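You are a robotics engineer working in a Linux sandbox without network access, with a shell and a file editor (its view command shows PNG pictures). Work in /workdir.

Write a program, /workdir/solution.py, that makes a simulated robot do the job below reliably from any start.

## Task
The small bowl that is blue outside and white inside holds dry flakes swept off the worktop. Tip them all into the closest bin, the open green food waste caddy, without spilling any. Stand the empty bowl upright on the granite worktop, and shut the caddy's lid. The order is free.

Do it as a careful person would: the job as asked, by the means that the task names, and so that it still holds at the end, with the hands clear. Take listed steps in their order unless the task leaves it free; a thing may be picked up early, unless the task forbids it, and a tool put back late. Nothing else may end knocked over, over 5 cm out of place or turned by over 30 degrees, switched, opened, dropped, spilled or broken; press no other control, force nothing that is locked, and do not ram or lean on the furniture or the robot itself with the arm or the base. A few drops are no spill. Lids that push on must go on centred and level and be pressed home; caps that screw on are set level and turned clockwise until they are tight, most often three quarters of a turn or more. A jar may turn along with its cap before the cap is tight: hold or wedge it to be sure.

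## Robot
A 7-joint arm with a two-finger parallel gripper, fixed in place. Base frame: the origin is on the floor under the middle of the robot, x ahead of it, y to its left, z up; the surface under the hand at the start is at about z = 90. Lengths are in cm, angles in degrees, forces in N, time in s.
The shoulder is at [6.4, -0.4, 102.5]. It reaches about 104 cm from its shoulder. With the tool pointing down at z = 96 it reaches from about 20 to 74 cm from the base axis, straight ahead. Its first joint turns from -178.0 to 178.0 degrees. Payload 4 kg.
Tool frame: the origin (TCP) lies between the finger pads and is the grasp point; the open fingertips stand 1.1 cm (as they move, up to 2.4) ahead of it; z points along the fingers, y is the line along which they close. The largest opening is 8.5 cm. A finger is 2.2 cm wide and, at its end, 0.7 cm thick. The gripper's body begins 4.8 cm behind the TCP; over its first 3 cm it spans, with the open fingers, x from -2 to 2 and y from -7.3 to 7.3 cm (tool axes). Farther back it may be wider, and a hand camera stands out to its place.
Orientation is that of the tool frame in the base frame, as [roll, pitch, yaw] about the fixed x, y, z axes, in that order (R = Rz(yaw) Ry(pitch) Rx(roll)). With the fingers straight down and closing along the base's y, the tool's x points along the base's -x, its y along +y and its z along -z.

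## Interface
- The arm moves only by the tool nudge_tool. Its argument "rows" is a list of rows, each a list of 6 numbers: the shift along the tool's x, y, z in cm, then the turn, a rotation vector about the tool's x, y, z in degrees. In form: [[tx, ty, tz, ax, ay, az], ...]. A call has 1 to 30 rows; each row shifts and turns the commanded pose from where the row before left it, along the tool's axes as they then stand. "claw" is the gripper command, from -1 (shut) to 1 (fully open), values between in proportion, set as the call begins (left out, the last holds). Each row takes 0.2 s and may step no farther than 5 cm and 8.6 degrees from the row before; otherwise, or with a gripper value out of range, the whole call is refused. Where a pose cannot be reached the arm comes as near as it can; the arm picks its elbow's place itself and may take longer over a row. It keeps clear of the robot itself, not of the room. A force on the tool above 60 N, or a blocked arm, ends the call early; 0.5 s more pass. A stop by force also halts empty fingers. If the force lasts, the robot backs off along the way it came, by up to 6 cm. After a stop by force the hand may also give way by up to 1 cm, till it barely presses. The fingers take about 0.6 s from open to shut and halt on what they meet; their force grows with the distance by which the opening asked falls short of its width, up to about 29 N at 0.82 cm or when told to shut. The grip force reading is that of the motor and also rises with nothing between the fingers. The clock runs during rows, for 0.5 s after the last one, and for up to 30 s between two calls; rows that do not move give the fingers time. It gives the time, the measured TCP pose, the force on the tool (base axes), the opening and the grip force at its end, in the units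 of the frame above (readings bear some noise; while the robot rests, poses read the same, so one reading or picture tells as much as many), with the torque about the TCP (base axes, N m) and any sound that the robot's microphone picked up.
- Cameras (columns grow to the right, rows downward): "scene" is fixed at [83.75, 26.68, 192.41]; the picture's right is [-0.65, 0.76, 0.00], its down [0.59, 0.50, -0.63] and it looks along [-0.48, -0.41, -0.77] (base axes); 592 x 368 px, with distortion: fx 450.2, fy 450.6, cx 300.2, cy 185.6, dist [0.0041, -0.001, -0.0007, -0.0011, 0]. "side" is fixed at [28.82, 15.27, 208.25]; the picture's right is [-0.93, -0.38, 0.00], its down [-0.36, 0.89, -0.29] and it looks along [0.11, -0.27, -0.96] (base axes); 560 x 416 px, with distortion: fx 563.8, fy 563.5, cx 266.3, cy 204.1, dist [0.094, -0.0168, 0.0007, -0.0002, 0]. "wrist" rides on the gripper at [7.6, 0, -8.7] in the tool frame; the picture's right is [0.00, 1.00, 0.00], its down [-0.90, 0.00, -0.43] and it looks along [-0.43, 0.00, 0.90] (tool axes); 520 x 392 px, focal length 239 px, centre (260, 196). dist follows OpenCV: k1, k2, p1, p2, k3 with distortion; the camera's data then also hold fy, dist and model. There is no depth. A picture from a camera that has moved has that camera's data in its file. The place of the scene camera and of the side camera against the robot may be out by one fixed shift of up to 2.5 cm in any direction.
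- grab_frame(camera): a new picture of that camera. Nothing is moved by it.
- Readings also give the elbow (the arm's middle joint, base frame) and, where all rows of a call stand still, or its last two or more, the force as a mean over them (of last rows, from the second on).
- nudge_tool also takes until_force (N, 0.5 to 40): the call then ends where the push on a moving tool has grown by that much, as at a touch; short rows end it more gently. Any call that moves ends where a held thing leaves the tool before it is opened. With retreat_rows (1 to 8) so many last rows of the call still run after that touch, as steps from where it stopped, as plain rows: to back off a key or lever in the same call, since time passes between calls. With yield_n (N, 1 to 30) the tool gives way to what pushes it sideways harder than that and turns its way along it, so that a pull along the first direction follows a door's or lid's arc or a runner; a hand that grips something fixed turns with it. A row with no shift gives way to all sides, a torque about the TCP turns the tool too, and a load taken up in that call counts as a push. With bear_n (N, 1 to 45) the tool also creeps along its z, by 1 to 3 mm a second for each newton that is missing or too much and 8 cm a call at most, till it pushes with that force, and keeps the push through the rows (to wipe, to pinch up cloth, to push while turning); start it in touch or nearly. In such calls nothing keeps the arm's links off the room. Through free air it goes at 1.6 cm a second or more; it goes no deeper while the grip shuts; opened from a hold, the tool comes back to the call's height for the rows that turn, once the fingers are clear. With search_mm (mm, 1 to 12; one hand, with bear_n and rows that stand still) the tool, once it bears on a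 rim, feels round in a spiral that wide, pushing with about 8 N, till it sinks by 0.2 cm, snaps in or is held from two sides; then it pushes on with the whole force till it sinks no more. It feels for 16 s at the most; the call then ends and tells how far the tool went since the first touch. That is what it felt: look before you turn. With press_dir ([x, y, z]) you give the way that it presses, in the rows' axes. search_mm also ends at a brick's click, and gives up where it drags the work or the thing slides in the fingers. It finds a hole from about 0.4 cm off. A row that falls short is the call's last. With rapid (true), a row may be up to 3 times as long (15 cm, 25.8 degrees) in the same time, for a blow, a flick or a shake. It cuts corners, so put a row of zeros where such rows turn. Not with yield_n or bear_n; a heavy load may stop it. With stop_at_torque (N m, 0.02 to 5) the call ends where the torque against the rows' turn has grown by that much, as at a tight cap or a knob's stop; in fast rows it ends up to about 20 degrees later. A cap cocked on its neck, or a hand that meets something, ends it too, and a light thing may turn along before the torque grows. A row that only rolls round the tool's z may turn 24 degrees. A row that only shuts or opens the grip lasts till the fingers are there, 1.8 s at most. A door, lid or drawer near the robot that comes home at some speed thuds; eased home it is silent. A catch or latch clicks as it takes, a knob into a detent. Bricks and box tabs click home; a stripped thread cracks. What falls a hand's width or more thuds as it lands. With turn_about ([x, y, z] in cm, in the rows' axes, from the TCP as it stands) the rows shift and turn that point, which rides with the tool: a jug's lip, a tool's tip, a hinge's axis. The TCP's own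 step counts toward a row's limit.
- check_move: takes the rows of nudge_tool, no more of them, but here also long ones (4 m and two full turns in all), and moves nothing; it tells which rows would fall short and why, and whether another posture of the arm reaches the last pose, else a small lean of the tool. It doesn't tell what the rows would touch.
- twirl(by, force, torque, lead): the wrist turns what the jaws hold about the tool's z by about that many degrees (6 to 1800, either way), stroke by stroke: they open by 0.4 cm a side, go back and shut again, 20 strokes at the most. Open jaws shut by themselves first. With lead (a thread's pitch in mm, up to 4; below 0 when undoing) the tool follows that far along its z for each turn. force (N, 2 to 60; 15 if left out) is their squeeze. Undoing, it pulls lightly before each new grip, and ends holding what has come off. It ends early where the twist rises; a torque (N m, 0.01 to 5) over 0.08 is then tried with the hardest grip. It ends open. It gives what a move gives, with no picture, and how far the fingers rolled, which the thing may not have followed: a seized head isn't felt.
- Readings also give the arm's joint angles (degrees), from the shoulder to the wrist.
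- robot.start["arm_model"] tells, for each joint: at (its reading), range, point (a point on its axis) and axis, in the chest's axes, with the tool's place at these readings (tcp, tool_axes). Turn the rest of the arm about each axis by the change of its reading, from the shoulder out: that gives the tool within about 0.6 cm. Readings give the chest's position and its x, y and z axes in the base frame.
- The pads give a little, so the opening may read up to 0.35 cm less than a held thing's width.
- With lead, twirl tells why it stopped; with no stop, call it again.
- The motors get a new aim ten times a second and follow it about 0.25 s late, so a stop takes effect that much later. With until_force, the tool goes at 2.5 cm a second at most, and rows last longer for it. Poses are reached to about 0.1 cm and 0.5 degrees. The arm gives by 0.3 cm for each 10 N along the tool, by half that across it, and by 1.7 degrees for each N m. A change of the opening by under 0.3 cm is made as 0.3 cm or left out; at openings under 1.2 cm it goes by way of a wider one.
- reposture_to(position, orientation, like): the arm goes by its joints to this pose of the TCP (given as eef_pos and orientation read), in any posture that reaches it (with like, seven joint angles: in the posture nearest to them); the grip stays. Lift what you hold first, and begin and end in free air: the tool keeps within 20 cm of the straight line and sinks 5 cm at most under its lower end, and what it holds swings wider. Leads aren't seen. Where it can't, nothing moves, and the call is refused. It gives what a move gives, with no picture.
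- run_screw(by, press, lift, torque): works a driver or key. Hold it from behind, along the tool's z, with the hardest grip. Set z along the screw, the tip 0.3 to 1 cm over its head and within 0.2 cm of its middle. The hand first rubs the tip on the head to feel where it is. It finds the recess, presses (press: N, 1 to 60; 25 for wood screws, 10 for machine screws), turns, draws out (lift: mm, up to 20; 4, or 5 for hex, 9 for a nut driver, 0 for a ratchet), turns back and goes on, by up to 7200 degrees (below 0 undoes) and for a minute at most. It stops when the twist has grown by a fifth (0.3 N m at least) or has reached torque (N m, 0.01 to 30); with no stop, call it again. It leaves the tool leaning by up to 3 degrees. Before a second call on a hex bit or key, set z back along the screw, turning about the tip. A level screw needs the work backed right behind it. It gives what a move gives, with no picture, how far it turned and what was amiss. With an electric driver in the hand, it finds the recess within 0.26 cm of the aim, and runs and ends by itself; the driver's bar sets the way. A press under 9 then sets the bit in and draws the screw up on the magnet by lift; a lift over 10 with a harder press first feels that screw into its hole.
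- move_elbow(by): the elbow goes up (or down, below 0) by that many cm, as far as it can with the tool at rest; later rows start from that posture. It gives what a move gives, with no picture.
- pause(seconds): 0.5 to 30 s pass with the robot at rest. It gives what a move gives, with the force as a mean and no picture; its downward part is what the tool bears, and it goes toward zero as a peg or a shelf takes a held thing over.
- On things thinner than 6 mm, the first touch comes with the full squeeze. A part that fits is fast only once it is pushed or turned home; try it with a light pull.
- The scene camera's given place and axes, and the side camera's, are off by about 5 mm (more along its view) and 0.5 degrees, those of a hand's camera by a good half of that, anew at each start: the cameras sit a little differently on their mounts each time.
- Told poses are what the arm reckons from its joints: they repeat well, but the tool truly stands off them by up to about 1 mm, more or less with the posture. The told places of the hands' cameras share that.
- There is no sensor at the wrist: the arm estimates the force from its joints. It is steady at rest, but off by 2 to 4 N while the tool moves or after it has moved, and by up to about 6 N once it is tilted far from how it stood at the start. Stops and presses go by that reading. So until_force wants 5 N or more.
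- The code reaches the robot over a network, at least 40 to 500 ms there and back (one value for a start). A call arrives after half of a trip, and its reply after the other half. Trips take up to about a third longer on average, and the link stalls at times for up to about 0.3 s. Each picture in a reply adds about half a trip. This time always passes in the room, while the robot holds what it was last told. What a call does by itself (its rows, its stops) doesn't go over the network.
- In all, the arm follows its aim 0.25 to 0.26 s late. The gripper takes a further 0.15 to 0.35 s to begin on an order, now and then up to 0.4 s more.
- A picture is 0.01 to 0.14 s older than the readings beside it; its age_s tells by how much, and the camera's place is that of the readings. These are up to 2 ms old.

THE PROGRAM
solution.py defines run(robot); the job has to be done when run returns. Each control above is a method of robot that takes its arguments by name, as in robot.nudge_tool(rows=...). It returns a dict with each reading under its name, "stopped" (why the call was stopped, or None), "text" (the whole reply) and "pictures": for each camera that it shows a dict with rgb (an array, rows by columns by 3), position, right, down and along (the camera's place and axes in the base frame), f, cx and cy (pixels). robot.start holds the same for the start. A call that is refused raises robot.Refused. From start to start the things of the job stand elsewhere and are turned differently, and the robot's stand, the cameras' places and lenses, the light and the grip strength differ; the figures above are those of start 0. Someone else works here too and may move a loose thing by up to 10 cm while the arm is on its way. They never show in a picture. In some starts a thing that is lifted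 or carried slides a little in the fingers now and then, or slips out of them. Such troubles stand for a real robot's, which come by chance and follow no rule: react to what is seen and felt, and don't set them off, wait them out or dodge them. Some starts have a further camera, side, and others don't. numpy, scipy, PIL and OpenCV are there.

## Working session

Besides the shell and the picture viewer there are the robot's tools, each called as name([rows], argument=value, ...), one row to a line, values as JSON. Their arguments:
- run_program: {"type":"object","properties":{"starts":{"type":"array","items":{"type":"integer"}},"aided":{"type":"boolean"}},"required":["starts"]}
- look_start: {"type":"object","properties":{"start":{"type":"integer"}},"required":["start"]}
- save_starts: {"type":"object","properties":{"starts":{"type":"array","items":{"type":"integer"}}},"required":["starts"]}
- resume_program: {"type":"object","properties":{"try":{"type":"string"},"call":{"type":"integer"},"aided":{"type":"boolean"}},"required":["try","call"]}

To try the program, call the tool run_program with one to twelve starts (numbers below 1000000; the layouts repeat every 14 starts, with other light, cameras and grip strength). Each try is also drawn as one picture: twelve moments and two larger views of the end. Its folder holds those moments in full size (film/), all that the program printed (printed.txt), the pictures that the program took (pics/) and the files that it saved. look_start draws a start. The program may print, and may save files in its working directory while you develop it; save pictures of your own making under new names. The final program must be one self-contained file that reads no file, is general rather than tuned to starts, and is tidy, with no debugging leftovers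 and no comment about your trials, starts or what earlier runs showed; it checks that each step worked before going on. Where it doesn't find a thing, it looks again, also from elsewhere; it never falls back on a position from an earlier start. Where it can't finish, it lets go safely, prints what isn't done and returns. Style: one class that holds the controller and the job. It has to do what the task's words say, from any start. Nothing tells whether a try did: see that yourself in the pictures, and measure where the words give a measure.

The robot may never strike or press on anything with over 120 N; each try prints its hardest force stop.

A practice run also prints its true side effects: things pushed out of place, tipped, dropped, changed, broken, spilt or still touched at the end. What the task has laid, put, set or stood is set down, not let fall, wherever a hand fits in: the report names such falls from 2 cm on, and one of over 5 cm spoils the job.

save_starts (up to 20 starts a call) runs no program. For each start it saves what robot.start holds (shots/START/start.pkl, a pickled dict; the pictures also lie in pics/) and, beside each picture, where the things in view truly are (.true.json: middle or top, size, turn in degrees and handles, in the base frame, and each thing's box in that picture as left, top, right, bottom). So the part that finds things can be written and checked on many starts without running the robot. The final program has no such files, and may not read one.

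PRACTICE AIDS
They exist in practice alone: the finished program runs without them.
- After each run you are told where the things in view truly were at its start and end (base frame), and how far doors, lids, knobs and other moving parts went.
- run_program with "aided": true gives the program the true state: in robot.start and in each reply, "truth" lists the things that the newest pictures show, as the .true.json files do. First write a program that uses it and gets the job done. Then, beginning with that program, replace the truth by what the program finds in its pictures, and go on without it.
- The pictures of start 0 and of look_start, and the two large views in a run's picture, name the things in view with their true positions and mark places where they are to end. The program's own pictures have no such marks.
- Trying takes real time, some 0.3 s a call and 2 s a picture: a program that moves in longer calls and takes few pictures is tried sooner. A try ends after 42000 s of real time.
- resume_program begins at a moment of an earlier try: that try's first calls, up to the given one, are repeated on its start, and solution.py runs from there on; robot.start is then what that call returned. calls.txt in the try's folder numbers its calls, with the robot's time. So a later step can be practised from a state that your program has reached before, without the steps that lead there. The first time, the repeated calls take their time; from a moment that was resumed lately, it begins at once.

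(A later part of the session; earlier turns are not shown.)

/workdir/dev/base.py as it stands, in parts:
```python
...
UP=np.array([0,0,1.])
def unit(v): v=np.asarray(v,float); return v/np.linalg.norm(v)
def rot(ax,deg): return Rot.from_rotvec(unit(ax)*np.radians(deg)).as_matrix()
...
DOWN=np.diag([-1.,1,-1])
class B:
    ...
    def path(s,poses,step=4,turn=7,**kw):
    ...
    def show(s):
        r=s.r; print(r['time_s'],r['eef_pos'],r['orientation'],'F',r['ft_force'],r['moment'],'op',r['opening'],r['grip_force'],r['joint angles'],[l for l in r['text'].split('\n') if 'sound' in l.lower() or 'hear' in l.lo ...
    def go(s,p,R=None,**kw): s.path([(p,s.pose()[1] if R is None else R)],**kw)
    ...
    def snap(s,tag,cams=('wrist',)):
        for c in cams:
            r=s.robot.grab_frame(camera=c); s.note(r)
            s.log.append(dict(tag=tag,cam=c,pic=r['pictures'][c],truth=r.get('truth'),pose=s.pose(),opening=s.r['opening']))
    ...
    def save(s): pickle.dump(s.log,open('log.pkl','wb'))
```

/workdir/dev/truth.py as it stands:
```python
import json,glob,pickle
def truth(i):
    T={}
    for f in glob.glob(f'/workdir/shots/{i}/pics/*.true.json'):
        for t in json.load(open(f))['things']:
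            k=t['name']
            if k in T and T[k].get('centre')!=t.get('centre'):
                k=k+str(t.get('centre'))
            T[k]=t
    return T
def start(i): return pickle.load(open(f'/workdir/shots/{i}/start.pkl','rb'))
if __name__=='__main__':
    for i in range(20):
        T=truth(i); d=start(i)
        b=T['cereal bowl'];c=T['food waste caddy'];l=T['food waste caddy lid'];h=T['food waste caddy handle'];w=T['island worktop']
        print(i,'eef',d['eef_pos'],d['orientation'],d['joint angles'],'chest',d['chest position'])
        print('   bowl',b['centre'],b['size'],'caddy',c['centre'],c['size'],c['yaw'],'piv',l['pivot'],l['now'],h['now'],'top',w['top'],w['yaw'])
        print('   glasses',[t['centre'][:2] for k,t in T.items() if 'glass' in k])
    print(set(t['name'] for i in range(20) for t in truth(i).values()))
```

run_program(starts=[0], aided=true)

```text
start 0: the program ran to its end; ended at 17 s after 24 calls; force stops 0; side effects: none; picture: runs/002_start0/film.png
truly, at the start (base frame, cm): cereal bowl middle [60.4, -28.8, 93.4], turned -7.0 degrees; food waste caddy middle [50.2, 4.3, 99.4], turned 103.0 degrees; island worktop top [97.0, 23.0, 90.0], turned -90.0 degrees; food waste caddy lid middle [37.5, 1.3, 117.9], turned to 108.0 degrees (shut 0.0, open 108.0); food waste caddy handle middle [41.1, 2.1, 105.3], turned to -94.0 degrees (shut -94.0, open 94.0); carrot top middle [87.4, 4.5, 90.9], turned -91.0 degrees; carrot peeling middle [88.1, -0.7, 90.7], turned -88.0 degrees; vegetable peeler middle [90.7, -4.0, 94.3], turned -150.0 degrees; tall glass middle [79.0, -30.7, 97.5], turned -90.0 degrees; tall glass middle [87.0, -19.7, 97.5], turned -90.0 degrees
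truly, at the end (base frame, cm): cereal bowl middle [60.4, -28.8, 93.4], turned -7.0 degrees; food waste caddy middle [50.2, 4.3, 99.4], turned 103.0 degrees; food waste caddy lid middle [37.5, 1.3, 117.9], turned to 108.0 degrees (shut 0.0, open 108.0); tall glass middle [79.0, -30.7, 97.5], turned -90.0 degrees; dial middle [76.0, -48.7, 94.8], turned to 0.0 degrees (shut 0.0, open 355.0); kitchen timer middle [76.0, -48.7, 91.7], turned -80.0 degrees; top island storage unit drawer middle [65.2, -32.0, 78.0], slid to 0.0 (shut 0.0, open 47.5); tall glass middle [87.0, -19.7, 97.5], turned -90.0 degrees; kitchen scale tare button middle [88.0, -48.6, 91.9], slid to -0.0 (shut 0.0, open 0.2); food waste caddy handle middle [41.1, 2.1, 105.3], turned to -94.0 degrees (shut -94.0, open 94.0)
truly, parts that move: food waste caddy lid turns from 0 (shut) to 108 (open) degrees: 108 at the start, 108 to 108 on the way, 108 at the end; food waste caddy handle turns from -94 (shut) to 94 (open) degrees: -94 at the start, -94 to -94 on the way, -94 at the end; dial turns from 0 (shut) to 355 (open) degrees: 0 at the start, 0 to 0 on the way, 0 at the end; top island storage unit drawer slides from 0 (shut) to 475 (open) mm: 0 at the start, 0 to 0 on the way, 0 at the end; kitchen scale tare button slides from 0 (shut) to 2 (open) mm: -0 at the start, -0 to -0 on the way, -0 at the end
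top_z': [90.0, 108.8]}, {'name': 'island workto
2.3 [49.94, -1.55, 124.29] [-180.0, 0.1, -180.0] F [-2.3, -0.2, 0.1] [0.11, -0.34, 0.13] op 8.52 0.1 [18.4, 23.8, 44.2, 43.5, -18.5, 117.6, -165.6] [] []
time_s: 2.3
eef_pos: [49.94, -1.55, 124.29]
orientation: [-180.0, 0.1, -180.0]
ft_force: [-2.3, -0.2, 0.1]
moment: [0.11, -0.34, 0.13]
opening: 8.52
grip_force: 0.1
joint angles: [18.4, 23.8, 44.2, 43.5, -18.5, 117.6, -165.6]
elbow: [22.7, 4.79, 140.79]
out of reach, approached as far as the arm can: row 4 (row 4: joint 6 at its end (1 is at the shoulder); short by 3.0 cm and 0.0 degrees)
joints allow a turn about the tool's z of: [10.0, -360.0]
chest position: [-0.01, -0.0, 102.47]
chest axes: [[1.0, 0.0, 0.0], [0.0, 1.0, 0.0], [0.0, 0.0, 1.0]]
dict_keys(['stopped', 'text', 'time_s', 'eef_pos', 'orientation', 'ft_force', 'moment', 'opening', 'grip_force', 'joint angles', 'elbow', 'out of reach, approached as far as the arm can', "joints allow a turn about the tool's z of", 'chest position', 'chest axes', 'truth', 'pictures'])
3.7 [49.89, -1.44, 124.67] [-180.0, 0.1, -180.0] F [-0.9, -0.9, -0.1] [0.23, -0.13, 0.14] op 8.52 0.1 [10.9, 22.4, 27.5, 41.9, -11.4, 117.4, -170.5] [] []
taken dict_keys(['stopped', 'text', 'taken', 'truth', 'pictures'])
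5.5 [49.99, -1.36, 124.81] [-180.0, 0.0, -180.0] F [-1.2, -0.9, -0.1] [0.22, -0.21, 0.03] op 8.52 0.1 [5.4, 22.3, 15.7, 40.9, -6.6, 117.4, -173.9] [] []
6.9 [49.73, -1.39, 125.89] [-180.0, 1.8, -173.4] F [-2.5, -0.8, -0.5] [0.1, -0.54, -0.01] op 8.52 0.1 [-8.0, 21.8, -12.6, 39.6, 5.1, 117.1, -174.7] [] []
8.5 [49.83, -4.73, 128.2] [175.9, 9.0, -152.8] F [-1.1, 0.4, -0.1] [-0.04, -0.25, 0.03] op 8.52 0.1 [-24.3, 22.7, -27.8, 35.9, 3.1, 117.3, -152.0] [] []
9.5 [49.92, -5.15, 128.16] [175.9, 9.0, -152.9] F [-1.6, 1.2, 1.5] [-0.17, -0.18, 0.12] op 8.52 0.2 [-22.6, 22.5, -22.6, 35.6, 0.6, 117.6, -150.2] [] []
10.5 [51.22, -7.28, 126.68] [176.3, 7.1, -155.6] F [-3.0, 1.1, 0.4] [-0.11, -0.46, 0.14] op 8.52 0.0 [-18.9, 24.3, -11.6, 34.6, -2.5, 117.5, -148.1] [] []
13.7 [56.21, -32.33, 111.01] [180.0, 19.8, -140.1] F [-0.9, -1.6, 1.1] [0.16, -0.26, 0.17] op 8.52 0.1 [-47.8, 39.7, -13.5, 41.7, -10.7, 94.9, -103.8] [] []
15.2 [56.32, -36.25, 109.18] [178.5, 30.6, -123.9] F [-2.9, -1.0, 0.4] [0.14, -0.48, -0.07] op 8.52 0.1 [-51.0, 60.0, -18.5, 8.0, -16.1, 117.9, -89.7] [] []
17.1 [56.31, -36.41, 109.07] [178.6, 31.1, -123.8] F [-2.9, 0.4, -0.8] [0.1, -0.56, -0.14] op 8.52 0.1 [-52.0, 60.9, -33.5, 7.8, -2.5, 117.5, -90.8] [] []
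```

```bash
cd /workdir && ls -R runs/002_start0 | head -60; head -c 600 runs/002_start0/printed.txt; cat > dev/logm.py <<'E'
import pickle,sys,numpy as np,cv2
L=pickle.load(open(sys.argv[1]+'/log.pkl','rb'))
ids=[int(a) for a in sys.argv[2:]] or range(len(L))
ims=[]
for i in ids:
    im=np.ascontiguousarray(L[i]['pic']['rgb'][...,::-1]).astype(np.uint8)
    c=np.zeros((416,592,3),np.uint8); h,w=im.shape[:2]; c[:h,:w]=im
    cv2.putText(c,f"{i} {L[i]['tag']}",(5,20),0,0.7,(0,0,255),2); ims.append(c)
while len(ims)%3: ims.append(np.zeros_like(ims[0]))
cv2.imwrite('dev/m.png',np.vstack([np.hstack(ims[i:i+3]) for i in range(0,len(ims),3)]))
E
python3 dev/logm.py runs/002_start0 0 5 8 9 10 11
```

```text
runs/002_start0:
calls.txt
film
film.png
log.pkl
pics
printed.txt
solution.py

runs/002_start0/film:
00_0s.png
01_0s.png
02_4s.png
03_4s.png
04_10s.png
05_10s.png
06_15s.png
07_15s.png
08_17s.png
09_17s.png
10_17s.png
11_17s.png

runs/002_start0/pics:
000_scene.json
000_scene.png
000_side.json
000_side.png
000_wrist.json
000_wrist.png
003_wrist.json
003_wrist.png
004_scene.json
004_scene.png
005_side.json
005_side.png
006_wrist.json
006_wrist.png
008_wrist.json
008_wrist.png
010_wrist.json
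010_wrist.png
012_wrist.json
012_wrist.png
015_wrist.json
015_wrist.png
017_wrist.json
017_wrist.png
019_wrist.json
019_wrist.png
022_wrist.json
022_wrist.png
024_wrist.json
024_wrist.png
025_scene.json
025_scene.png
026_side.json
026_side.png
<class 'list'> [{'name': 'cereal bowl', 'centre': [60.4, -28.8, 93.4], 'size': [15.0, 14.8, 6.8], 'yaw': -7.0, 'tilt': 0, 'foot_top_z': [90.0, 96.8]}, {'name': 'food waste caddy', 'centre': [50.2, 4.3, 99.4], 'size': [21.6, 19.0, 18.8], 'yaw': 103.0, 'tilt': 0, 'foot_top_z': [90.0, 108.8]}, {'name': 'island workto
2.3 [49.94, -1.55, 124.29] [-180.0, 0.1, -180.0] F [-2.3, -0.2, 0.1] [0.11, -0.34, 0.13] op 8.52 0.1 [18.4, 23.8, 44.2, 43.5, -18.5, 117.6, -165.6] [] []
time_s: 2.3
eef_pos: [49.94, -1.55, 124.29]
orientation: [-180.0, 0.1, -180.0]
ft_force: [-2.3, -0.2, 0.1]
moment: [0.11, -0.34, 0
```

View /workdir/dev/m.png

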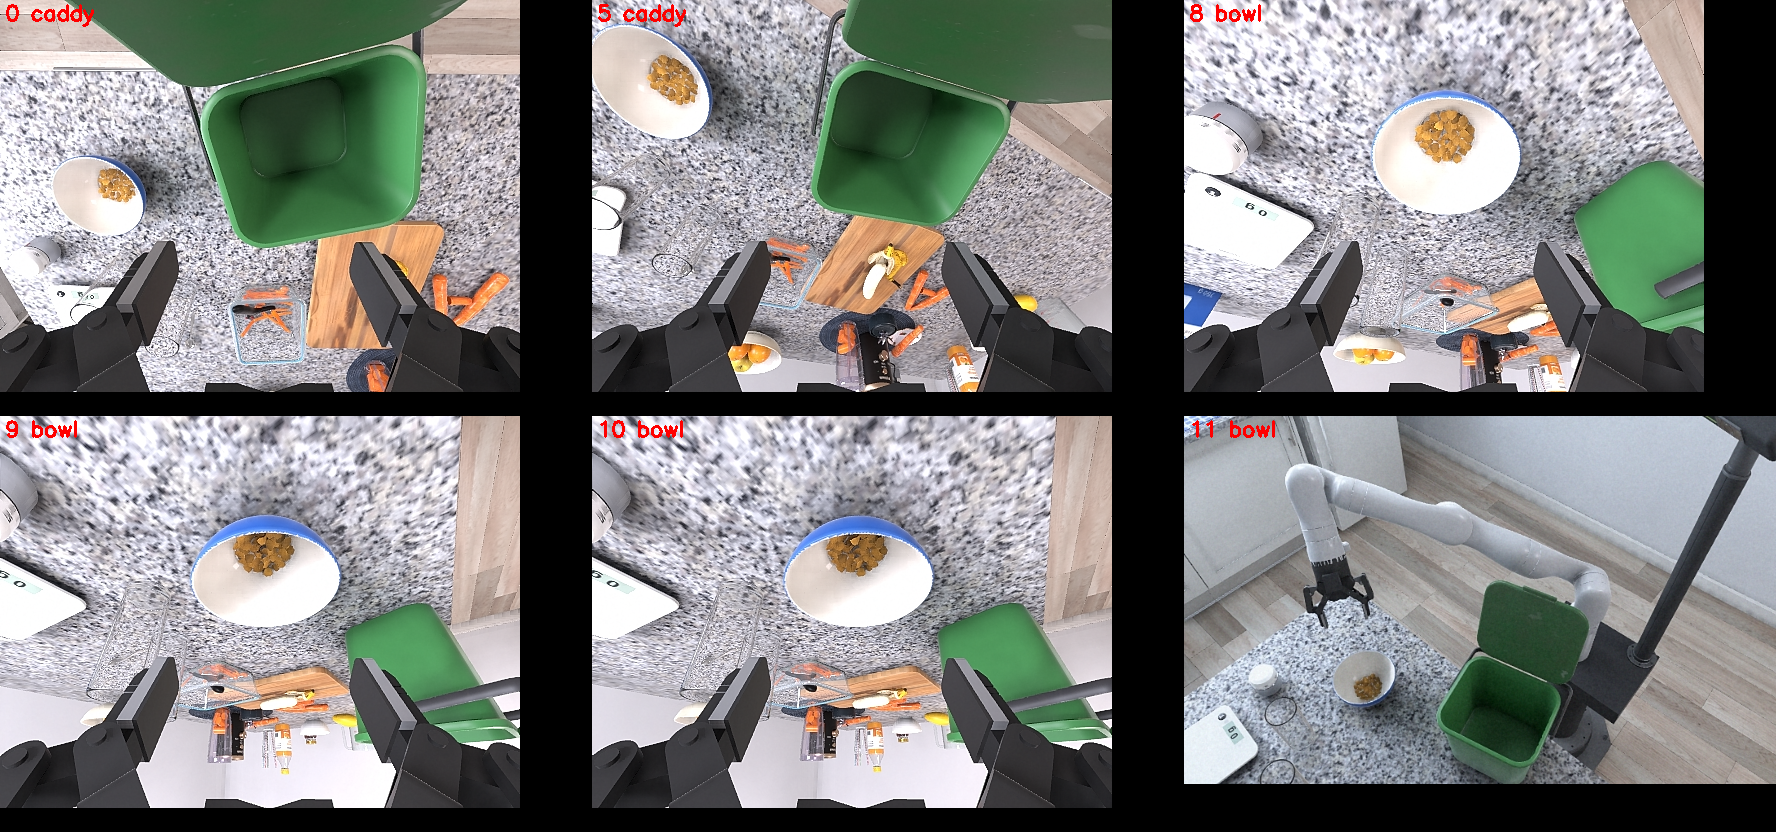

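```bash
cd /workdir && cat > dev/kin.py <<'E'
def rz(a):
    a=np.radians(a); c,s,o=np.cos(a),np.sin(a),np.zeros_like(a)
    return np.stack([c,-s,o,s,c,o,o,o,o+1],-1).reshape(np.shape(a)+(3,3))
def ry(a):
    a=np.radians(a); c,s,o=np.cos(a),np.sin(a),np.zeros_like(a)
    return np.stack([c,o,s,o,o+1,o,-s,o,c],-1).reshape(np.shape(a)+(3,3))
SH=np.array([6,0,102.48]); L1,L2,L3=42.1,31.45,30.95
def tr(M): return np.swapaxes(M,-1,-2)
def ik(p,R,sw=0.,flip=False):
    p=np.asarray(p,float); w=p-L3*R[...,2]-SH; d=np.linalg.norm(w,axis=-1,keepdims=True); n=w/d
    a=np.clip((L1**2-L2**2+d**2)/(2*d),-L1,L1); h=np.sqrt(L1**2-a**2)+1e-3
    side=np.cross(UP,n); side/=np.linalg.norm(side,axis=-1,keepdims=True); up=np.cross(n,side)
    s=np.radians(np.asarray(sw,float))[...,None]
    e=a*n+h*(np.cos(s)*up+np.sin(s)*side)
    D=np.degrees
    q1=D(np.arctan2(e[...,1],e[...,0])); q2=D(np.arctan2(np.hypot(e[...,0],e[...,1]),e[...,2]))
    back=(e[...,:2]*n[...,:2]).sum(-1)<0
    q1=np.where(back,(q1+360)%360-180,q1); q2=np.where(back,-q2,q2)
    A=rz(q1)@ry(q2); f=(tr(A)@(w-e)[...,None])[...,0]
    q3=-D(np.arctan2(f[...,1],f[...,0])); q4=D(np.arctan2(np.hypot(f[...,0],f[...,1]),f[...,2]))
    M=tr(A@rz(-q3)@ry(q4))@R@rz(180.)
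    g=-1 if flip else 1
    q5=-D(np.arctan2(g*M[...,1,2],g*M[...,0,2])); q6=g*D(np.arccos(np.clip(M[...,2,2],-1,1))); q7=-D(np.arctan2(g*M[...,2,1],-g*M[...,2,0]))
    return np.stack([q1,q2,q3,q4,q5,q6,q7],-1)
E
cat > dev/e2.py <<'E'
def rep(s,p,R,sw=0,flip=False):
    q=ik(p,R,sw,flip); print('want',np.round(q,1))
    try:
        s.r=s.robot.reposture_to(position=[float(x) for x in p],orientation=Rot.from_matrix(R).as_euler('xyz',degrees=True).tolist(),like=q.tolist()); s.show(); print('   ',s.r['text'].split('\n')[9:-2])
    except s.robot.Refused as e: print('REFUSED',e)
def camat(pos,target,top=True):
    a=unit(np.array(target)-pos); r=unit(np.cross(a,UP))*(1 if top else -1); d=np.cross(a,r)
    C=np.array([[0,1,0],[-.902,0,-.432],[-.432,0,.902]])
    R=Rot.from_matrix(np.array([r,d,a]).T@C).as_matrix()
    return np.array(pos)-R@[7.6,0,-8.7],R
def run(robot):
    s=B(robot)
    b=np.array(s.T['cereal bowl']['centre']); c=np.array(s.T['food waste caddy']['centre']); L=s.T['food waste caddy lid']; piv=np.array(L['pivot'])
    rep(s,[37,-15,118],DOWN@rz(-90.))
    rep(s,*camat(np.array([40,-22,120.]),b)); s.snap('bowl')
    s.go(*camat(np.array([42,-23,103.]),b+[0,0,5])); s.snap('bowl')
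    s.go(*camat(np.array([38,-21,97.]),b+[0,0,0])); s.snap('bowl',('wrist','scene','side'))
    s.go(*camat(np.array([38,-21,93.]),b+[0,0,0])); s.snap('bowl')
    s.go(*camat(np.array([38,-21,120.]),b+[0,0,0]))
    s.go(*camat(b+[-3,0,22],b+[0,0,0])); s.snap('bowl')
    s.go(*camat(np.array([38,-21,125.]),b+[0,0,0]))
    ax=np.array(L['axis']); ax*=np.sign(ax[0])
    s.go(*camat(piv-30*ax+[0,0,8],piv+[0,0,0])); s.snap('lid',('wrist','scene','side'))
    s.go(*camat(piv-27*ax+[0,0,0],piv+[0,0,0])); s.snap('lid')
    s.go(*camat(c-33*ax+[0,0,3],c+[0,0,-5])); s.snap('lid')
    h=np.array(L['handles'][0])
    s.go(*camat(h-27*ax,h+[0,0,-8])); s.snap('lid')
    s.go(*camat(c+[-25,-10,35],c+[0,0,9])); s.snap('lid')
    s.go(*camat(c+[-10,-20,35],c+[0,0,9])); s.snap('lid')
    s.save()
E
cat dev/base.py dev/kin.py dev/e2.py > solution.py
python3 -c "
exec(open('solution.py').read())
print(ik([48.94,-9.59,112.95],DOWN,10))
print(ik([49.91, -1.56, 112.96],DOWN,45))
"
```

```text
[   3.06734882   18.38614263   23.63132294   70.36558706   -7.27166017
   92.67649724 -160.86027171]
[  39.21190345   31.76333305   77.77041055   70.46804545  -31.52881875
  100.3212259  -149.78626733]
```

run_program(starts=[4], aided=true)

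```text
start 4: the program ran to its end; ended at 47 s after 29 calls; force stops 0; side effects: none; picture: runs/003_start4/film.png
truly, at the start (base frame, cm): cereal bowl middle [66.9, -33.7, 93.4], turned -36.0 degrees; food waste caddy middle [63.0, 12.9, 99.4], turned -11.0 degrees; island worktop top [107.0, 23.0, 90.0], turned -90.0 degrees; food waste caddy lid middle [65.5, 25.7, 117.9], turned to 108.0 degrees (shut 0.0, open 108.0); food waste caddy handle middle [64.8, 22.1, 105.3], turned to -94.0 degrees (shut -94.0, open 94.0)
truly, at the end (base frame, cm): cereal bowl middle [66.9, -33.7, 93.4], turned -36.0 degrees; food waste caddy middle [63.0, 12.9, 99.4], turned -11.0 degrees; island worktop top [107.0, 23.0, 90.0], turned -90.0 degrees; food waste caddy lid middle [65.5, 25.7, 117.9], turned to 108.0 degrees (shut 0.0, open 108.0); food waste caddy handle middle [64.8, 22.1, 105.3], turned to -94.0 degrees (shut -94.0, open 94.0)
truly, parts that move: food waste caddy lid turns from 0 (shut) to 108 (open) degrees: 108 at the start, 108 to 108 on the way, 108 at the end; food waste caddy handle turns from -94 (shut) to 94 (open) degrees: -94 at the start, -94 to -94 on the way, -94 at the end; top island storage unit drawer slides from 0 (shut) to 475 (open) mm: 0 at the start, 0 to 0 on the way, 0 at the end; dial turns from 0 (shut) to 355 (open) degrees: 0 at the start, 0 to 0 on the way, 0 at the end; second island storage unit drawer slides from 0 (shut) to 475 (open) mm: 0 at the start, 0 to 0 on the way, 0 at the end
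want [-25.8   4.5   0.   77.3  -0.   98.2 -64.2]
11.1 [37.0, -14.94, 118.01] [179.9, -0.1, -89.9] F [0.9, 1.3, -1.6] [-0.1, 0.25, 0.08] op 8.52 0.0 [-19.7, 4.4, 6.9, 77.4, -0.4, 98.4, -63.3] [] []
    []
want [ -45.4   -0.9    0.   145.1 -147.2   41.2  160.7]
23.2 [45.63, -24.42, 110.22] [-179.6, -73.4, -24.0] F [0.9, 4.2, 1.6] [0.16, 0.28, -0.31] op 8.52 0.0 [-31.2, -1.4, 14.0, 145.5, -147.6, 40.9, 161.1] [] []
    []
24.3 [45.63, -24.43, 110.25] [-179.6, -73.4, -24.0] F [1.0, 4.3, 1.4] [0.14, 0.25, -0.32] op 8.52 0.0 [-31.2, -1.5, 14.0, 145.5, -147.6, 40.9, 161.1] [] []
25.4 [45.63, -24.43, 110.24] [-179.6, -73.4, -24.0] F [0.9, 4.2, 1.4] [0.15, 0.26, -0.29] op 8.52 0.0 [-31.2, -1.4, 14.0, 145.5, -147.6, 40.9, 161.1] [] []
27.0 [45.63, -24.43, 110.24] [-179.6, -73.4, -24.0] F [0.9, 4.0, 1.5] [0.15, 0.27, -0.28] op 8.52 0.0 [-31.2, -1.4, 14.0, 145.5, -147.6, 40.9, 161.1] [] []
28.1 [45.63, -24.43, 110.24] [-179.6, -73.4, -24.0] F [0.9, 4.3, 1.5] [0.15, 0.28, -0.31] op 8.52 0.1 [-31.2, -1.4, 14.0, 145.5, -147.6, 40.9, 161.1] [] []
31.1 [62.32, -33.71, 103.91] [-179.7, -33.3, 0.0] F [0.3, 1.0, 0.6] [-0.02, 0.25, -0.01] op 8.52 0.1 [-25.0, 32.3, 27.5, 75.9, -46.0, 57.9, 65.5] [] []
34.0 [43.22, -23.16, 114.93] [179.2, -70.8, -23.0] F [-0.8, 3.9, 0.4] [0.07, 0.03, -0.35] op 8.52 0.0 [-44.0, -14.1, 2.7, 139.5, -123.0, 25.5, 134.5] [] []
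35.1 [43.36, -19.37, 114.61] [179.3, -72.9, -22.2] F [-0.5, 3.1, 1.4] [0.21, 0.09, -0.11] op 8.52 0.0 [-50.7, -16.9, -8.8, 144.0, -134.4, 27.6, 141.4] [] []
38.0 [43.55, -18.36, 114.39] [-179.7, -74.0, -23.1] F [-0.4, 3.7, 2.2] [0.21, 0.26, -0.25] op 8.52 0.1 [-89.3, -22.2, -34.4, 145.1, -120.9, 43.0, 125.4] [] []
39.6 [43.51, -18.27, 114.39] [-179.8, -74.1, -23.0] F [-0.5, 4.0, 2.4] [0.21, 0.24, -0.34] op 8.52 0.1 [-97.0, -24.5, -37.8, 145.2, -117.5, 47.6, 121.8] [] []
42.0 [43.73, -17.34, 114.56] [180.0, -74.1, -22.6] F [2.1, 5.3, 3.2] [0.22, 0.53, -0.51] op 8.52 0.0 [-119.5, -37.2, -42.1, 145.1, -107.8, 67.8, 109.2] [] []
44.3 [43.35, 5.04, 124.52] [-178.9, -71.5, 20.9] F [-0.4, -1.7, 1.4] [0.27, 0.23, 0.29] op 8.52 0.1 [-94.5, -34.6, -24.8, 126.7, -84.8, 95.0, 96.1] [] []
46.4 [55.2, -2.72, 124.0] [179.4, -66.4, 64.3] F [-0.1, -0.2, -0.1] [0.05, 0.22, 0.1] op 8.52 0.0 [-69.2, 29.9, -53.4, 77.4, -43.3, 79.4, 91.9] [] []
```

```bash
cd /workdir && cat > dev/ctl.py <<'E'
import sys; sys.path.insert(0,'dev')
from truth import *
exec(open('dev/base.py').read()); exec(open('dev/kin.py').read())
M=start(0)['arm_model']
def fk(q):
    R=np.eye(3); t=np.array([0,0,102.48]); P=[];A=[]
    for i in range(7):
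        a=np.array(M['axis'][i]); p=np.array(M['point'][i]); P.append(R@p+t); A.append(R@a)
        Q=rot(a,q[i]-M['at'][i]); t=t+R@(p-Q@p); R=R@Q
    return R@M['tcp']+t, R@np.array(M['tool_axes']).T, np.array(P),np.array(A)
def sim(q,p1,R1,n=40,W=np.ones(7)):
    q=np.array(q,float); p0,R0,_,_=fk(q); w=Rot.from_matrix(R0.T@R1).as_rotvec()
    for k in range(1,n+1):
        pt=p0+(p1-p0)*k/n; Rt=R0@Rot.from_rotvec(w*k/n).as_matrix()
        for it in range(3):
            p,R,P,A=fk(q); J=np.vstack([np.cross(A,p-P).T,A.T])*W
            q+=W*np.degrees(np.linalg.pinv(J)@np.r_[pt-p,Rot.from_matrix(Rt@R.T).as_rotvec()])
    return q
if __name__=='__main__':
  for a,b in [([-31.2, -1.4, 14.0, 145.5, -147.6, 40.9, 161.1],[-25.0, 32.3, 27.5, 75.9, -46.0, 57.9, 65.5]),([-25.0, 32.3, 27.5, 75.9, -46.0, 57.9, 65.5],[-44.0, -14.1, 2.7, 139.5, -123.0, 25.5, 134.5]),
   ([-94.5, -34.6, -24.8, 126.7, -84.8, 95.0, 96.1],[-69.2, 29.9, -53.4, 77.4, -43.3, 79.4, 91.9]),([-18.9, 24.3, -11.6, 34.6, -2.5, 117.5, -148.1],[-47.8, 39.7, -13.5, 41.7, -10.7, 94.9, -103.8])]:
    p,R,_,_=fk(b); print(p.round(2),sim(a,p,R).round(1),b)
E
python3 dev/ctl.py; python3 dev/logm.py runs/003_start4 0 3 6 13 14 8
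```

```text
[ 62.33 -33.75 103.92] [-27.4  31.8  23.1  75.8 -43.2  56.6  63.9] [-25.0, 32.3, 27.5, 75.9, -46.0, 57.9, 65.5]
[ 43.22 -23.21 114.98] [ -31.8  -14.7   11.9  139.8 -128.5   22.2  140.4] [-44.0, -14.1, 2.7, 139.5, -123.0, 25.5, 134.5]
[ 55.19  -2.76 123.94] [-68.9  29.7 -52.8  77.4 -43.7  79.6  92.1] [-69.2, 29.9, -53.4, 77.4, -43.3, 79.4, 91.9]
[ 56.19 -32.42 111.  ] [ -48.    39.7  -14.1   41.7  -10.3   94.9 -104. ] [-47.8, 39.7, -13.5, 41.7, -10.7, 94.9, -103.8]
```

View /workdir/dev/m.png

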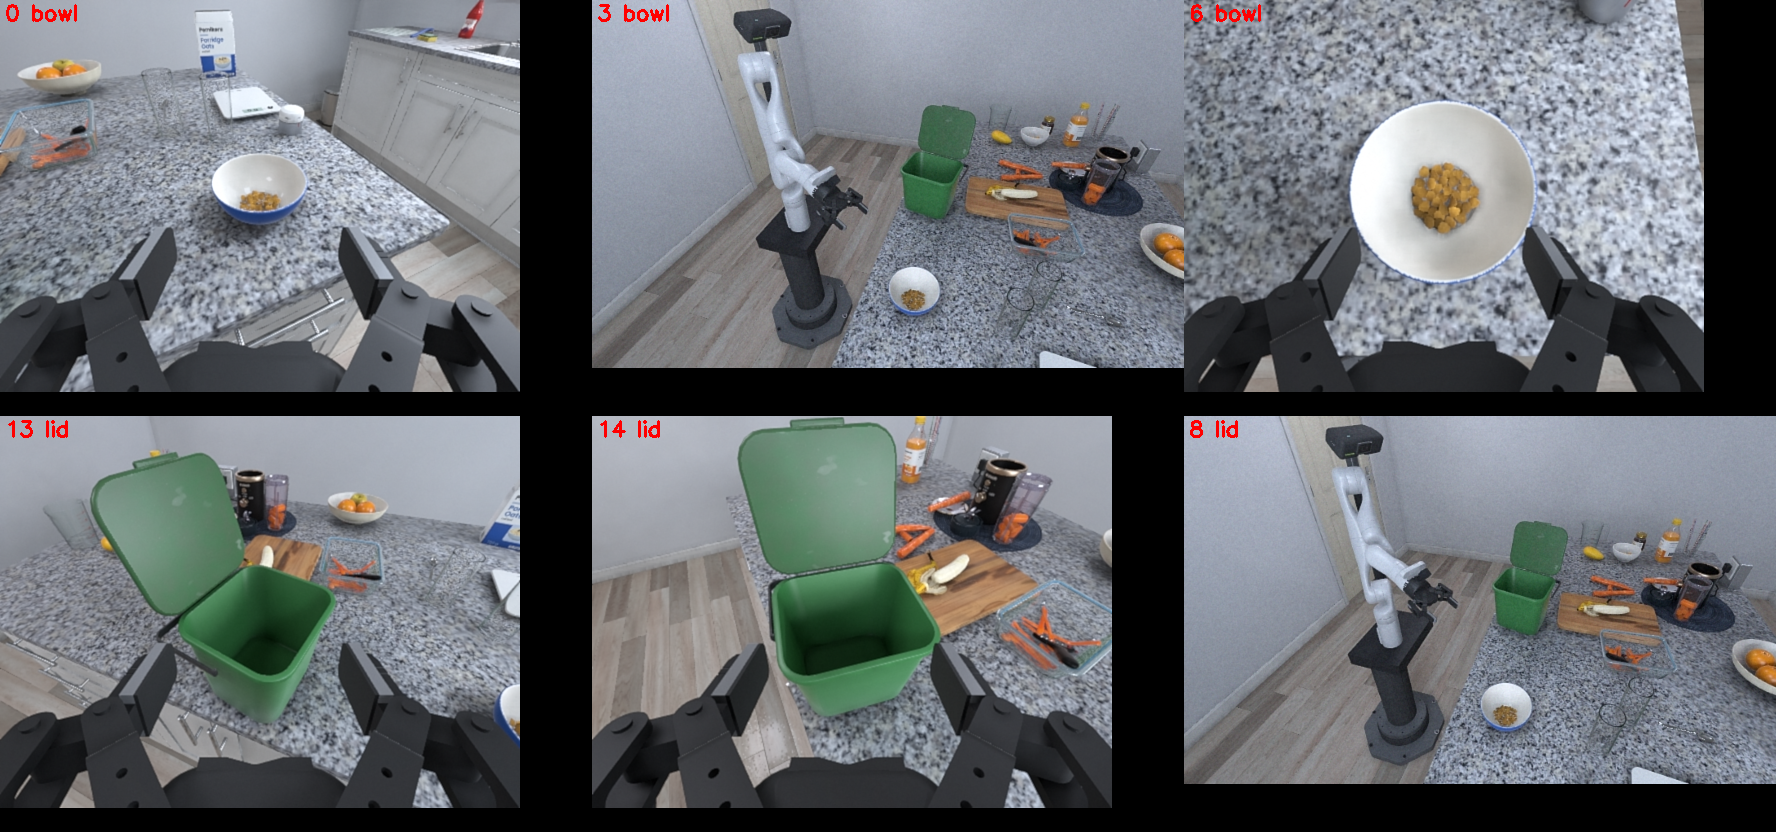

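```bash
cd /workdir && sed -n '1,/^def run/p' dev/e2.py | head -n -1 > dev/help.py && cat > dev/e3.py <<'E'
def run(robot):
    s=B(robot)
    b=np.array(s.T['cereal bowl']['centre']); c=np.array(s.T['food waste caddy']['centre']); L=s.T['food waste caddy lid']; piv=np.array(L['pivot'])
    if b[1]<-50:
        s.go([37,-25,115]); rep(s,*camat(np.array([54,-30,108.]),b,False)); s.snap('bowl')
        s.go(*camat(np.array([56,-33,96.8]),b,False)); s.snap('bowl',('wrist','scene','side'))
        s.go(*camat(np.array([56,-33,94.]),b+[0,0,1],False)); s.snap('bowl')
    else:
        s.go([40,-10,115])
        s.go(*camat(np.array([37,-2,110.]),piv,False)); s.snap('lid')
        s.go(*camat(np.array([38,4,127.]),piv+[0,5,14],False)); s.snap('lid')
        s.go(*camat(np.array([37,-11,104.]),c,False)); s.snap('lid')
        R=rot([0,1,0],-45)@DOWN
        s.go([45,12,124],R,claw=-1); s.go([60,12,124],R)
        for y in np.arange(7,-12,-1.):
            s.go([60,y,124],R); print('   lid',s.T['food waste caddy lid']['now'],s.T['food waste caddy']['centre'])
        s.go([60,-12,130],R)
        s.snap('shut',('wrist','scene','side'));print('   lid',s.T['food waste caddy lid']['now'],s.T['food waste caddy']['centre'])
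        s.go([45,-12,130],R,claw=1)
        s.go(*camat(np.array([37,-11,110.]),c+[0,0,9],False)); s.snap('lid')
    s.save()
E
cat dev/base.py dev/kin.py dev/help.py dev/e3.py > solution.py
```

```text
(no output)
```

run_program(starts=[6,7], aided=true)

```text
start 6: the program ran to its end; ended at 24 s after 9 calls; force stops 0; side effects: none; picture: runs/004_start6/film.png
truly, at the start (base frame, cm): cereal bowl middle [70.7, -50.5, 93.4], turned 158.0 degrees; food waste caddy middle [56.8, 10.6, 99.4], turned -156.0 degrees; island worktop top [102.0, 23.0, 90.0], turned -90.0 degrees; food waste caddy lid middle [62.1, -1.3, 117.9], turned to 108.0 degrees (shut 0.0, open 108.0); food waste caddy handle middle [60.6, 2.0, 105.3], turned to -94.0 degrees (shut -94.0, open 94.0)
truly, at the end (base frame, cm): cereal bowl middle [70.7, -50.5, 93.4], turned 158.0 degrees; food waste caddy middle [56.8, 10.6, 99.4], turned -156.0 degrees; island worktop top [102.0, 23.0, 90.0], turned -90.0 degrees; food waste caddy lid middle [62.1, -1.3, 117.9], turned to 108.0 degrees (shut 0.0, open 108.0); top island storage unit drawer middle [70.2, -32.0, 78.0], slid to 0.0 (shut 0.0, open 47.5); dial middle [90.2, -53.0, 94.8], turned to 0.0 degrees (shut 0.0, open 355.0); kitchen timer middle [90.2, -53.0, 91.7], turned -80.0 degrees; tall glass middle [93.2, -35.0, 97.5], turned -90.0 degrees; kitchen scale tare button middle [102.2, -52.9, 91.9], slid to -0.0 (shut 0.0, open 0.2); tall glass middle [101.2, -24.0, 97.5], turned -90.0 degrees; food waste caddy handle middle [60.6, 2.0, 105.3], turned to -94.0 degrees (shut -94.0, open 94.0)
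truly, parts that move: food waste caddy lid turns from 0 (shut) to 108 (open) degrees: 108 at the start, 108 to 108 on the way, 108 at the end; food waste caddy handle turns from -94 (shut) to 94 (open) degrees: -94 at the start, -94 to -94 on the way, -94 at the end; top island storage unit drawer slides from 0 (shut) to 475 (open) mm: 0 at the start, 0 to 0 on the way, 0 at the end; dial turns from 0 (shut) to 355 (open) degrees: 0 at the start, 0 to 0 on the way, 0 at the end; second island storage unit drawer slides from 0 (shut) to 475 (open) mm: 0 at the start, 0 to 0 on the way, 0 at the end; kitchen scale tare button slides from 0 (shut) to 2 (open) mm: -0 at the start, -0 to -0 on the way, -0 at the end
2.9 [37.02, -24.94, 114.96] [180.0, 0.1, -179.9] F [-0.5, -0.4, -0.9] [-0.19, -0.11, -0.02] op 8.52 0.0 [-174.0, -25.0, -101.3, 73.0, -25.0, 100.6, -113.4] [] []
want [-29.5  28.6  -0.   78.   18.6  41.4 148.2]
17.9 [61.05, -38.7, 105.34] [-180.0, 35.7, 129.0] F [-0.9, -1.7, 0.3] [0.09, -0.35, 0.25] op 8.52 0.1 [-30.8, 28.5, -1.9, 78.1, 20.4, 41.3, 146.9] [] []
    []
20.4 [63.39, -41.75, 98.15] [180.0, 55.7, 130.2] F [-0.9, -0.5, -0.2] [0.06, -0.22, 0.39] op 8.52 0.2 [-2.0, 39.2, 41.6, 100.2, 35.7, -6.4, 116.8] [] []
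23.5 [63.16, -41.56, 97.34] [-179.8, 65.2, 130.3] F [-0.8, -1.5, -0.9] [-0.01, -0.08, 0.13] op 8.52 0.0 [9.6, 50.8, 59.9, 108.3, 19.6, -24.8, 119.3] [] []

start 7: the program ran to its end; ended at 39 s after 35 calls; force stops 0; side effects: none; picture: runs/004_start7/film.png
truly, at the start (base frame, cm): cereal bowl middle [64.4, -39.0, 93.4], turned 4.0 degrees; food waste caddy middle [65.0, -10.1, 99.4], turned 3.0 degrees; island worktop top [102.0, 18.0, 90.0], turned -90.0 degrees; food waste caddy lid middle [64.2, 2.9, 117.9], turned to 108.0 degrees (shut 0.0, open 108.0); food waste caddy handle middle [64.5, -0.8, 105.3], turned to -94.0 degrees (shut -94.0, open 94.0); tall glass middle [85.4, -29.0, 97.5], turned -90.0 degrees; tall glass middle [77.4, -40.0, 97.5], turned -90.0 degrees
truly, at the end (base frame, cm): cereal bowl middle [64.4, -39.0, 93.4], turned 4.0 degrees; food waste caddy middle [65.0, -10.1, 99.4], turned 3.0 degrees; island worktop top [102.0, 18.0, 90.0], turned -90.0 degrees; food waste caddy lid middle [65.0, -10.2, 110.0], turned to 2.6 degrees (shut 0.0, open 108.0); food waste caddy handle middle [64.5, -0.8, 105.3], turned to -94.0 degrees (shut -94.0, open 94.0); tall glass middle [77.4, -40.0, 97.5], turned -90.0 degrees; tall glass middle [85.4, -29.0, 97.5], turned -90.0 degrees
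truly, parts that move: food waste caddy lid turns from 0 (shut) to 108 (open) degrees: 108 at the start, 2.6 to 108 on the way, 2.6 at the end; food waste caddy handle turns from -94 (shut) to 94 (open) degrees: -94 at the start, -94 to -94 on the way, -94 at the end; top island storage unit drawer slides from 0 (shut) to 475 (open) mm: 0 at the start, 0 to 0 on the way, 0 at the end
97] [179.4, 44.8, 179.4] F [3.7, -2.2, 0.7] [-0.08, 0.37, 0.28] op 0.0 31.6 [85.0, -4.7, 82.7, 88.1, -173.6, -47.8, -3.1] [] []
   lid 2.6 [65.0, -10.1, 99.4]
25.7 [59.93, -1.98, 124.04] [-179.8, 45.2, -179.5] F [3.6, -1.3, 0.3] [0.08, 0.41, 0.33] op 0.0 31.5 [83.4, -6.2, 80.8, 88.4, -171.9, -47.4, -2.7] [] []
   lid 2.6 [65.0, -10.1, 99.4]
26.7 [60.03, -3.04, 123.93] [-179.8, 45.2, 179.9] F [3.3, -0.3, 0.0] [-0.18, 0.43, -0.03] op 0.0 31.4 [85.9, -7.6, 82.8, 88.4, -169.4, -47.4, -4.0] [] []
   lid 2.6 [65.0, -10.1, 99.4]
27.4 [60.05, -3.92, 124.0] [180.0, 44.7, 180.0] F [2.8, -0.9, 0.2] [-0.06, 0.21, 0.11] op 0.0 30.9 [89.0, -9.6, 84.9, 87.5, -167.0, -48.8, -4.8] [] []
   lid 2.6 [65.0, -10.1, 99.4]
28.3 [59.95, -5.1, 124.04] [180.0, 44.8, 180.0] F [3.2, -0.8, 0.3] [0.06, 0.38, 0.14] op 0.0 31.5 [88.4, -11.6, 83.8, 87.4, -164.8, -49.1, -5.2] [] []
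   lid 2.6 [65.0, -10.1, 99.4]
29.9 [60.01, -6.06, 124.03] [-179.9, 45.2, -179.9] F [2.9, -1.8, -0.2] [-0.03, 0.18, 0.44] op 0.0 31.1 [88.2, -13.3, 83.0, 87.7, -162.5, -48.8, -5.9] [] []
   lid 2.6 [65.0, -10.1, 99.4]
30.6 [60.0, -7.01, 124.05] [179.9, 45.3, -179.9] F [3.0, -1.6, -0.6] [0.17, 0.28, 0.58] op 0.0 31.1 [88.7, -15.2, 82.7, 87.4, -160.2, -49.3, -6.6] [] []
   lid 2.6 [65.0, -10.1, 99.4]
31.6 [59.96, -8.03, 123.98] [179.9, 44.8, -180.0] F [2.6, -1.1, -0.9] [0.28, 0.22, 0.09] op 0.0 31.3 [89.8, -17.0, 83.0, 86.7, -158.2, -50.7, -7.0] [] []
   lid 2.6 [65.0, -10.1, 99.4]
32.4 [60.05, -8.87, 123.98] [179.8, 44.8, -180.0] F [2.9, -1.3, -0.2] [0.17, 0.14, 0.22] op 0.0 31.3 [90.5, -18.6, 83.0, 86.3, -156.3, -51.2, -7.4] [] []
   lid 2.6 [65.0, -10.1, 99.4]
33.1 [59.95, -10.05, 124.01] [-180.0, 45.2, 179.8] F [3.3, 0.4, -0.1] [-0.1, 0.27, 0.17] op 0.0 31.3 [89.8, -20.4, 81.5, 86.4, -153.5, -51.6, -8.6] [] []
   lid 2.6 [65.0, -10.1, 99.4]
33.9 [60.03, -10.96, 123.98] [179.9, 45.1, 179.7] F [4.1, -1.1, 0.8] [-0.07, 0.45, 0.21] op 0.0 31.3 [90.7, -22.3, 81.3, 85.8, -151.3, -52.5, -9.3] [] []
   lid 2.6 [65.0, -10.1, 99.4]
35.0 [59.95, -12.06, 130.01] [179.9, 44.8, -179.9] F [2.1, -1.4, -0.3] [0.11, 0.17, 0.31] op 0.0 31.3 [95.9, -23.0, 82.5, 72.5, -151.5, -64.4, -5.9] [] []
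   lid 2.6 [65.0, -10.1, 99.4]
36.8 [45.09, -11.99, 129.99] [-179.5, 45.0, -179.8] F [3.7, -1.5, 1.2] [0.07, 0.36, 0.15] op 8.53 0.1 [56.9, -30.4, 41.0, 88.6, -150.0, -69.6, -10.9] [] []
38.6 [48.22, -10.6, 112.49] [-180.0, 61.2, -178.1] F [4.2, -1.3, 2.5] [0.04, 0.46, 0.4] op 8.53 0.0 [50.8, -33.5, 54.5, 133.6, -107.4, -12.6, -48.1] [] []
```

```bash
cd /workdir && head -26 runs/004_start7/printed.txt; python3 -c "
import pickle,cv2,numpy as np
A=pickle.load(open('runs/004_start6/log.pkl','rb'));B=pickle.load(open('runs/004_start7/log.pkl','rb'))
ims=[A[1],A[4],B[0],B[1],B[2],B[6]]
ims=[cv2.resize(l['pic']['rgb'][:260,100:420,::-1],None,fx=2,fy=2,interpolation=cv2.INTER_CUBIC) for l in ims]
cv2.imwrite('dev/m.png',np.vstack([np.hstack(ims[:3]),np.hstack(ims[3:])]))"
```

```text
1.2 [39.97, -9.94, 115.0] [-180.0, 0.2, 180.0] F [0.9, -0.2, -1.7] [0.11, 0.23, -0.08] op 8.53 0.0 [6.1, 5.0, 25.7, 82.6, -2.2, 92.7, -160.6] [] []
3.7 [48.27, -1.52, 112.64] [179.4, 62.1, -177.4] F [4.4, -2.5, 0.6] [0.1, 0.19, 0.48] op 8.53 0.1 [21.9, -19.3, 23.2, 137.1, -24.3, -1.3, -147.9] [] []
5.5 [49.53, 4.25, 128.35] [-179.5, 55.4, -179.1] F [2.3, -2.9, -0.5] [0.09, 0.09, 0.38] op 8.53 0.1 [-29.7, -20.0, -23.9, 100.9, -15.9, 42.5, -170.2] [] []
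8.7 [48.53, -10.58, 105.24] [-179.8, 55.0, -178.1] F [3.8, -2.0, 1.0] [0.06, 0.32, 0.38] op 8.53 0.1 [19.4, -6.9, 49.2, 137.7, -95.3, 21.9, -60.7] [] []
13.5 [44.89, 11.86, 124.05] [179.6, 45.1, -179.8] F [2.1, -1.6, 0.2] [0.22, 0.25, 0.25] op 0.0 31.3 [56.6, -16.0, 14.6, 100.3, -143.9, -62.3, -48.6] [] []
15.6 [59.89, 11.99, 123.99] [-179.8, 45.1, -180.0] F [2.9, -2.0, 0.4] [0.07, 0.13, 0.4] op 0.0 31.2 [51.0, 3.4, 33.0, 84.6, -164.8, -50.2, -24.1] [] []
17.3 [60.12, 7.01, 123.98] [-179.7, 45.1, 179.9] F [2.1, -1.0, 0.4] [0.02, 0.29, 0.22] op 0.0 31.5 [46.0, 1.5, 35.0, 86.4, -170.0, -48.4, -15.2] [] []
   lid 95.0 [65.0, -10.1, 99.4]
18.1 [59.95, 6.02, 123.97] [179.6, 45.1, -180.0] F [2.7, -0.6, 0.2] [-0.15, 0.36, 0.23] op 0.0 31.1 [44.9, 0.7, 35.6, 87.1, -172.1, -47.8, -12.2] [] []
   lid 91.3 [65.0, -10.1, 99.4]
18.9 [60.02, 5.08, 123.99] [-179.8, 44.5, 179.8] F [3.1, -1.2, -0.1] [-0.06, 0.21, 0.24] op 0.0 31.1 [44.0, 1.1, 36.2, 86.3, -173.0, -48.8, -10.8] [] []
   lid 88.6 [65.0, -10.1, 99.4]
19.8 [60.0, 3.96, 124.05] [179.8, 45.4, 180.0] F [4.3, -1.3, 0.2] [0.02, 0.46, 0.26] op 0.0 31.3 [43.0, 0.1, 36.8, 87.7, -174.3, -47.1, -8.3] [] []
   lid 84.7 [65.0, -10.1, 99.4]
20.6 [60.04, 2.99, 124.0] [-179.6, 44.9, -179.6] F [2.7, -0.3, 0.3] [-0.1, 0.2, -0.02] op 0.0 32.0 [42.1, 0.3, 37.5, 87.2, -175.7, -47.8, -6.0] [] []
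   lid 71.7 [65.0, -10.1, 99.4]
21.7 [59.95, 2.09, 123.91] [-179.4, 44.9, -179.6] F [3.3, -0.8, 0.7] [0.0, 0.46, 0.16] op 0.0 31.6 [41.9, 0.1, 38.6, 87.6, -176.5, -47.5, -4.4] [] []
   lid 2.6 [65.0, -10.1, 99.4]
23.1 [59.95, 1.0, 124.11] [-179.8, 45.1, -180.0] F [3.4, -1.1, 0.8] [0.06, 0.48, 0.35] op 0.0 31.3 [64.5, -1.2, 62.3, 88.1, -176.5, -47.4, -3.2] [] []
   lid 2.6 [65.0, -10.1, 99.4]
24.0 [59.99, 0.04, 124.04] [-179.8, 45.2, 179.9] F [3.9, -2.6, 1.2] [0.15, 0.44, 0.3] op 0.0 31.0 [80.9, -3.5, 77.8, 88.3, -173.4, -47.3, -4.3] [] []
   lid 2.6 [65.0, -10.1, 99.4]
25.0 [60.0, -1.04, 123.97] [179.4, 44.8, 179.4] F [3.7, -2.2, 0.7] [-0.08, 0.37, 0.28] op 0.0 31.6 [85.0, -4.7, 82.7, 88.1, -173.6, -47.8, -3.1] [] []
   lid 2.6 [65.0, -10.1, 99.4]
25.7 [59.93, -1.98, 124.04] [-179.8, 45.2, -179.5] F [3.6, -1.3, 0.3] [0.08, 0.41, 0.33] op 0.0 31.5 [83.4, -6.2, 80.8, 88.4, -171.9, -47.4, -2.7] [] []
   lid 2.6 [65.0, -10.1, 99.4]
```

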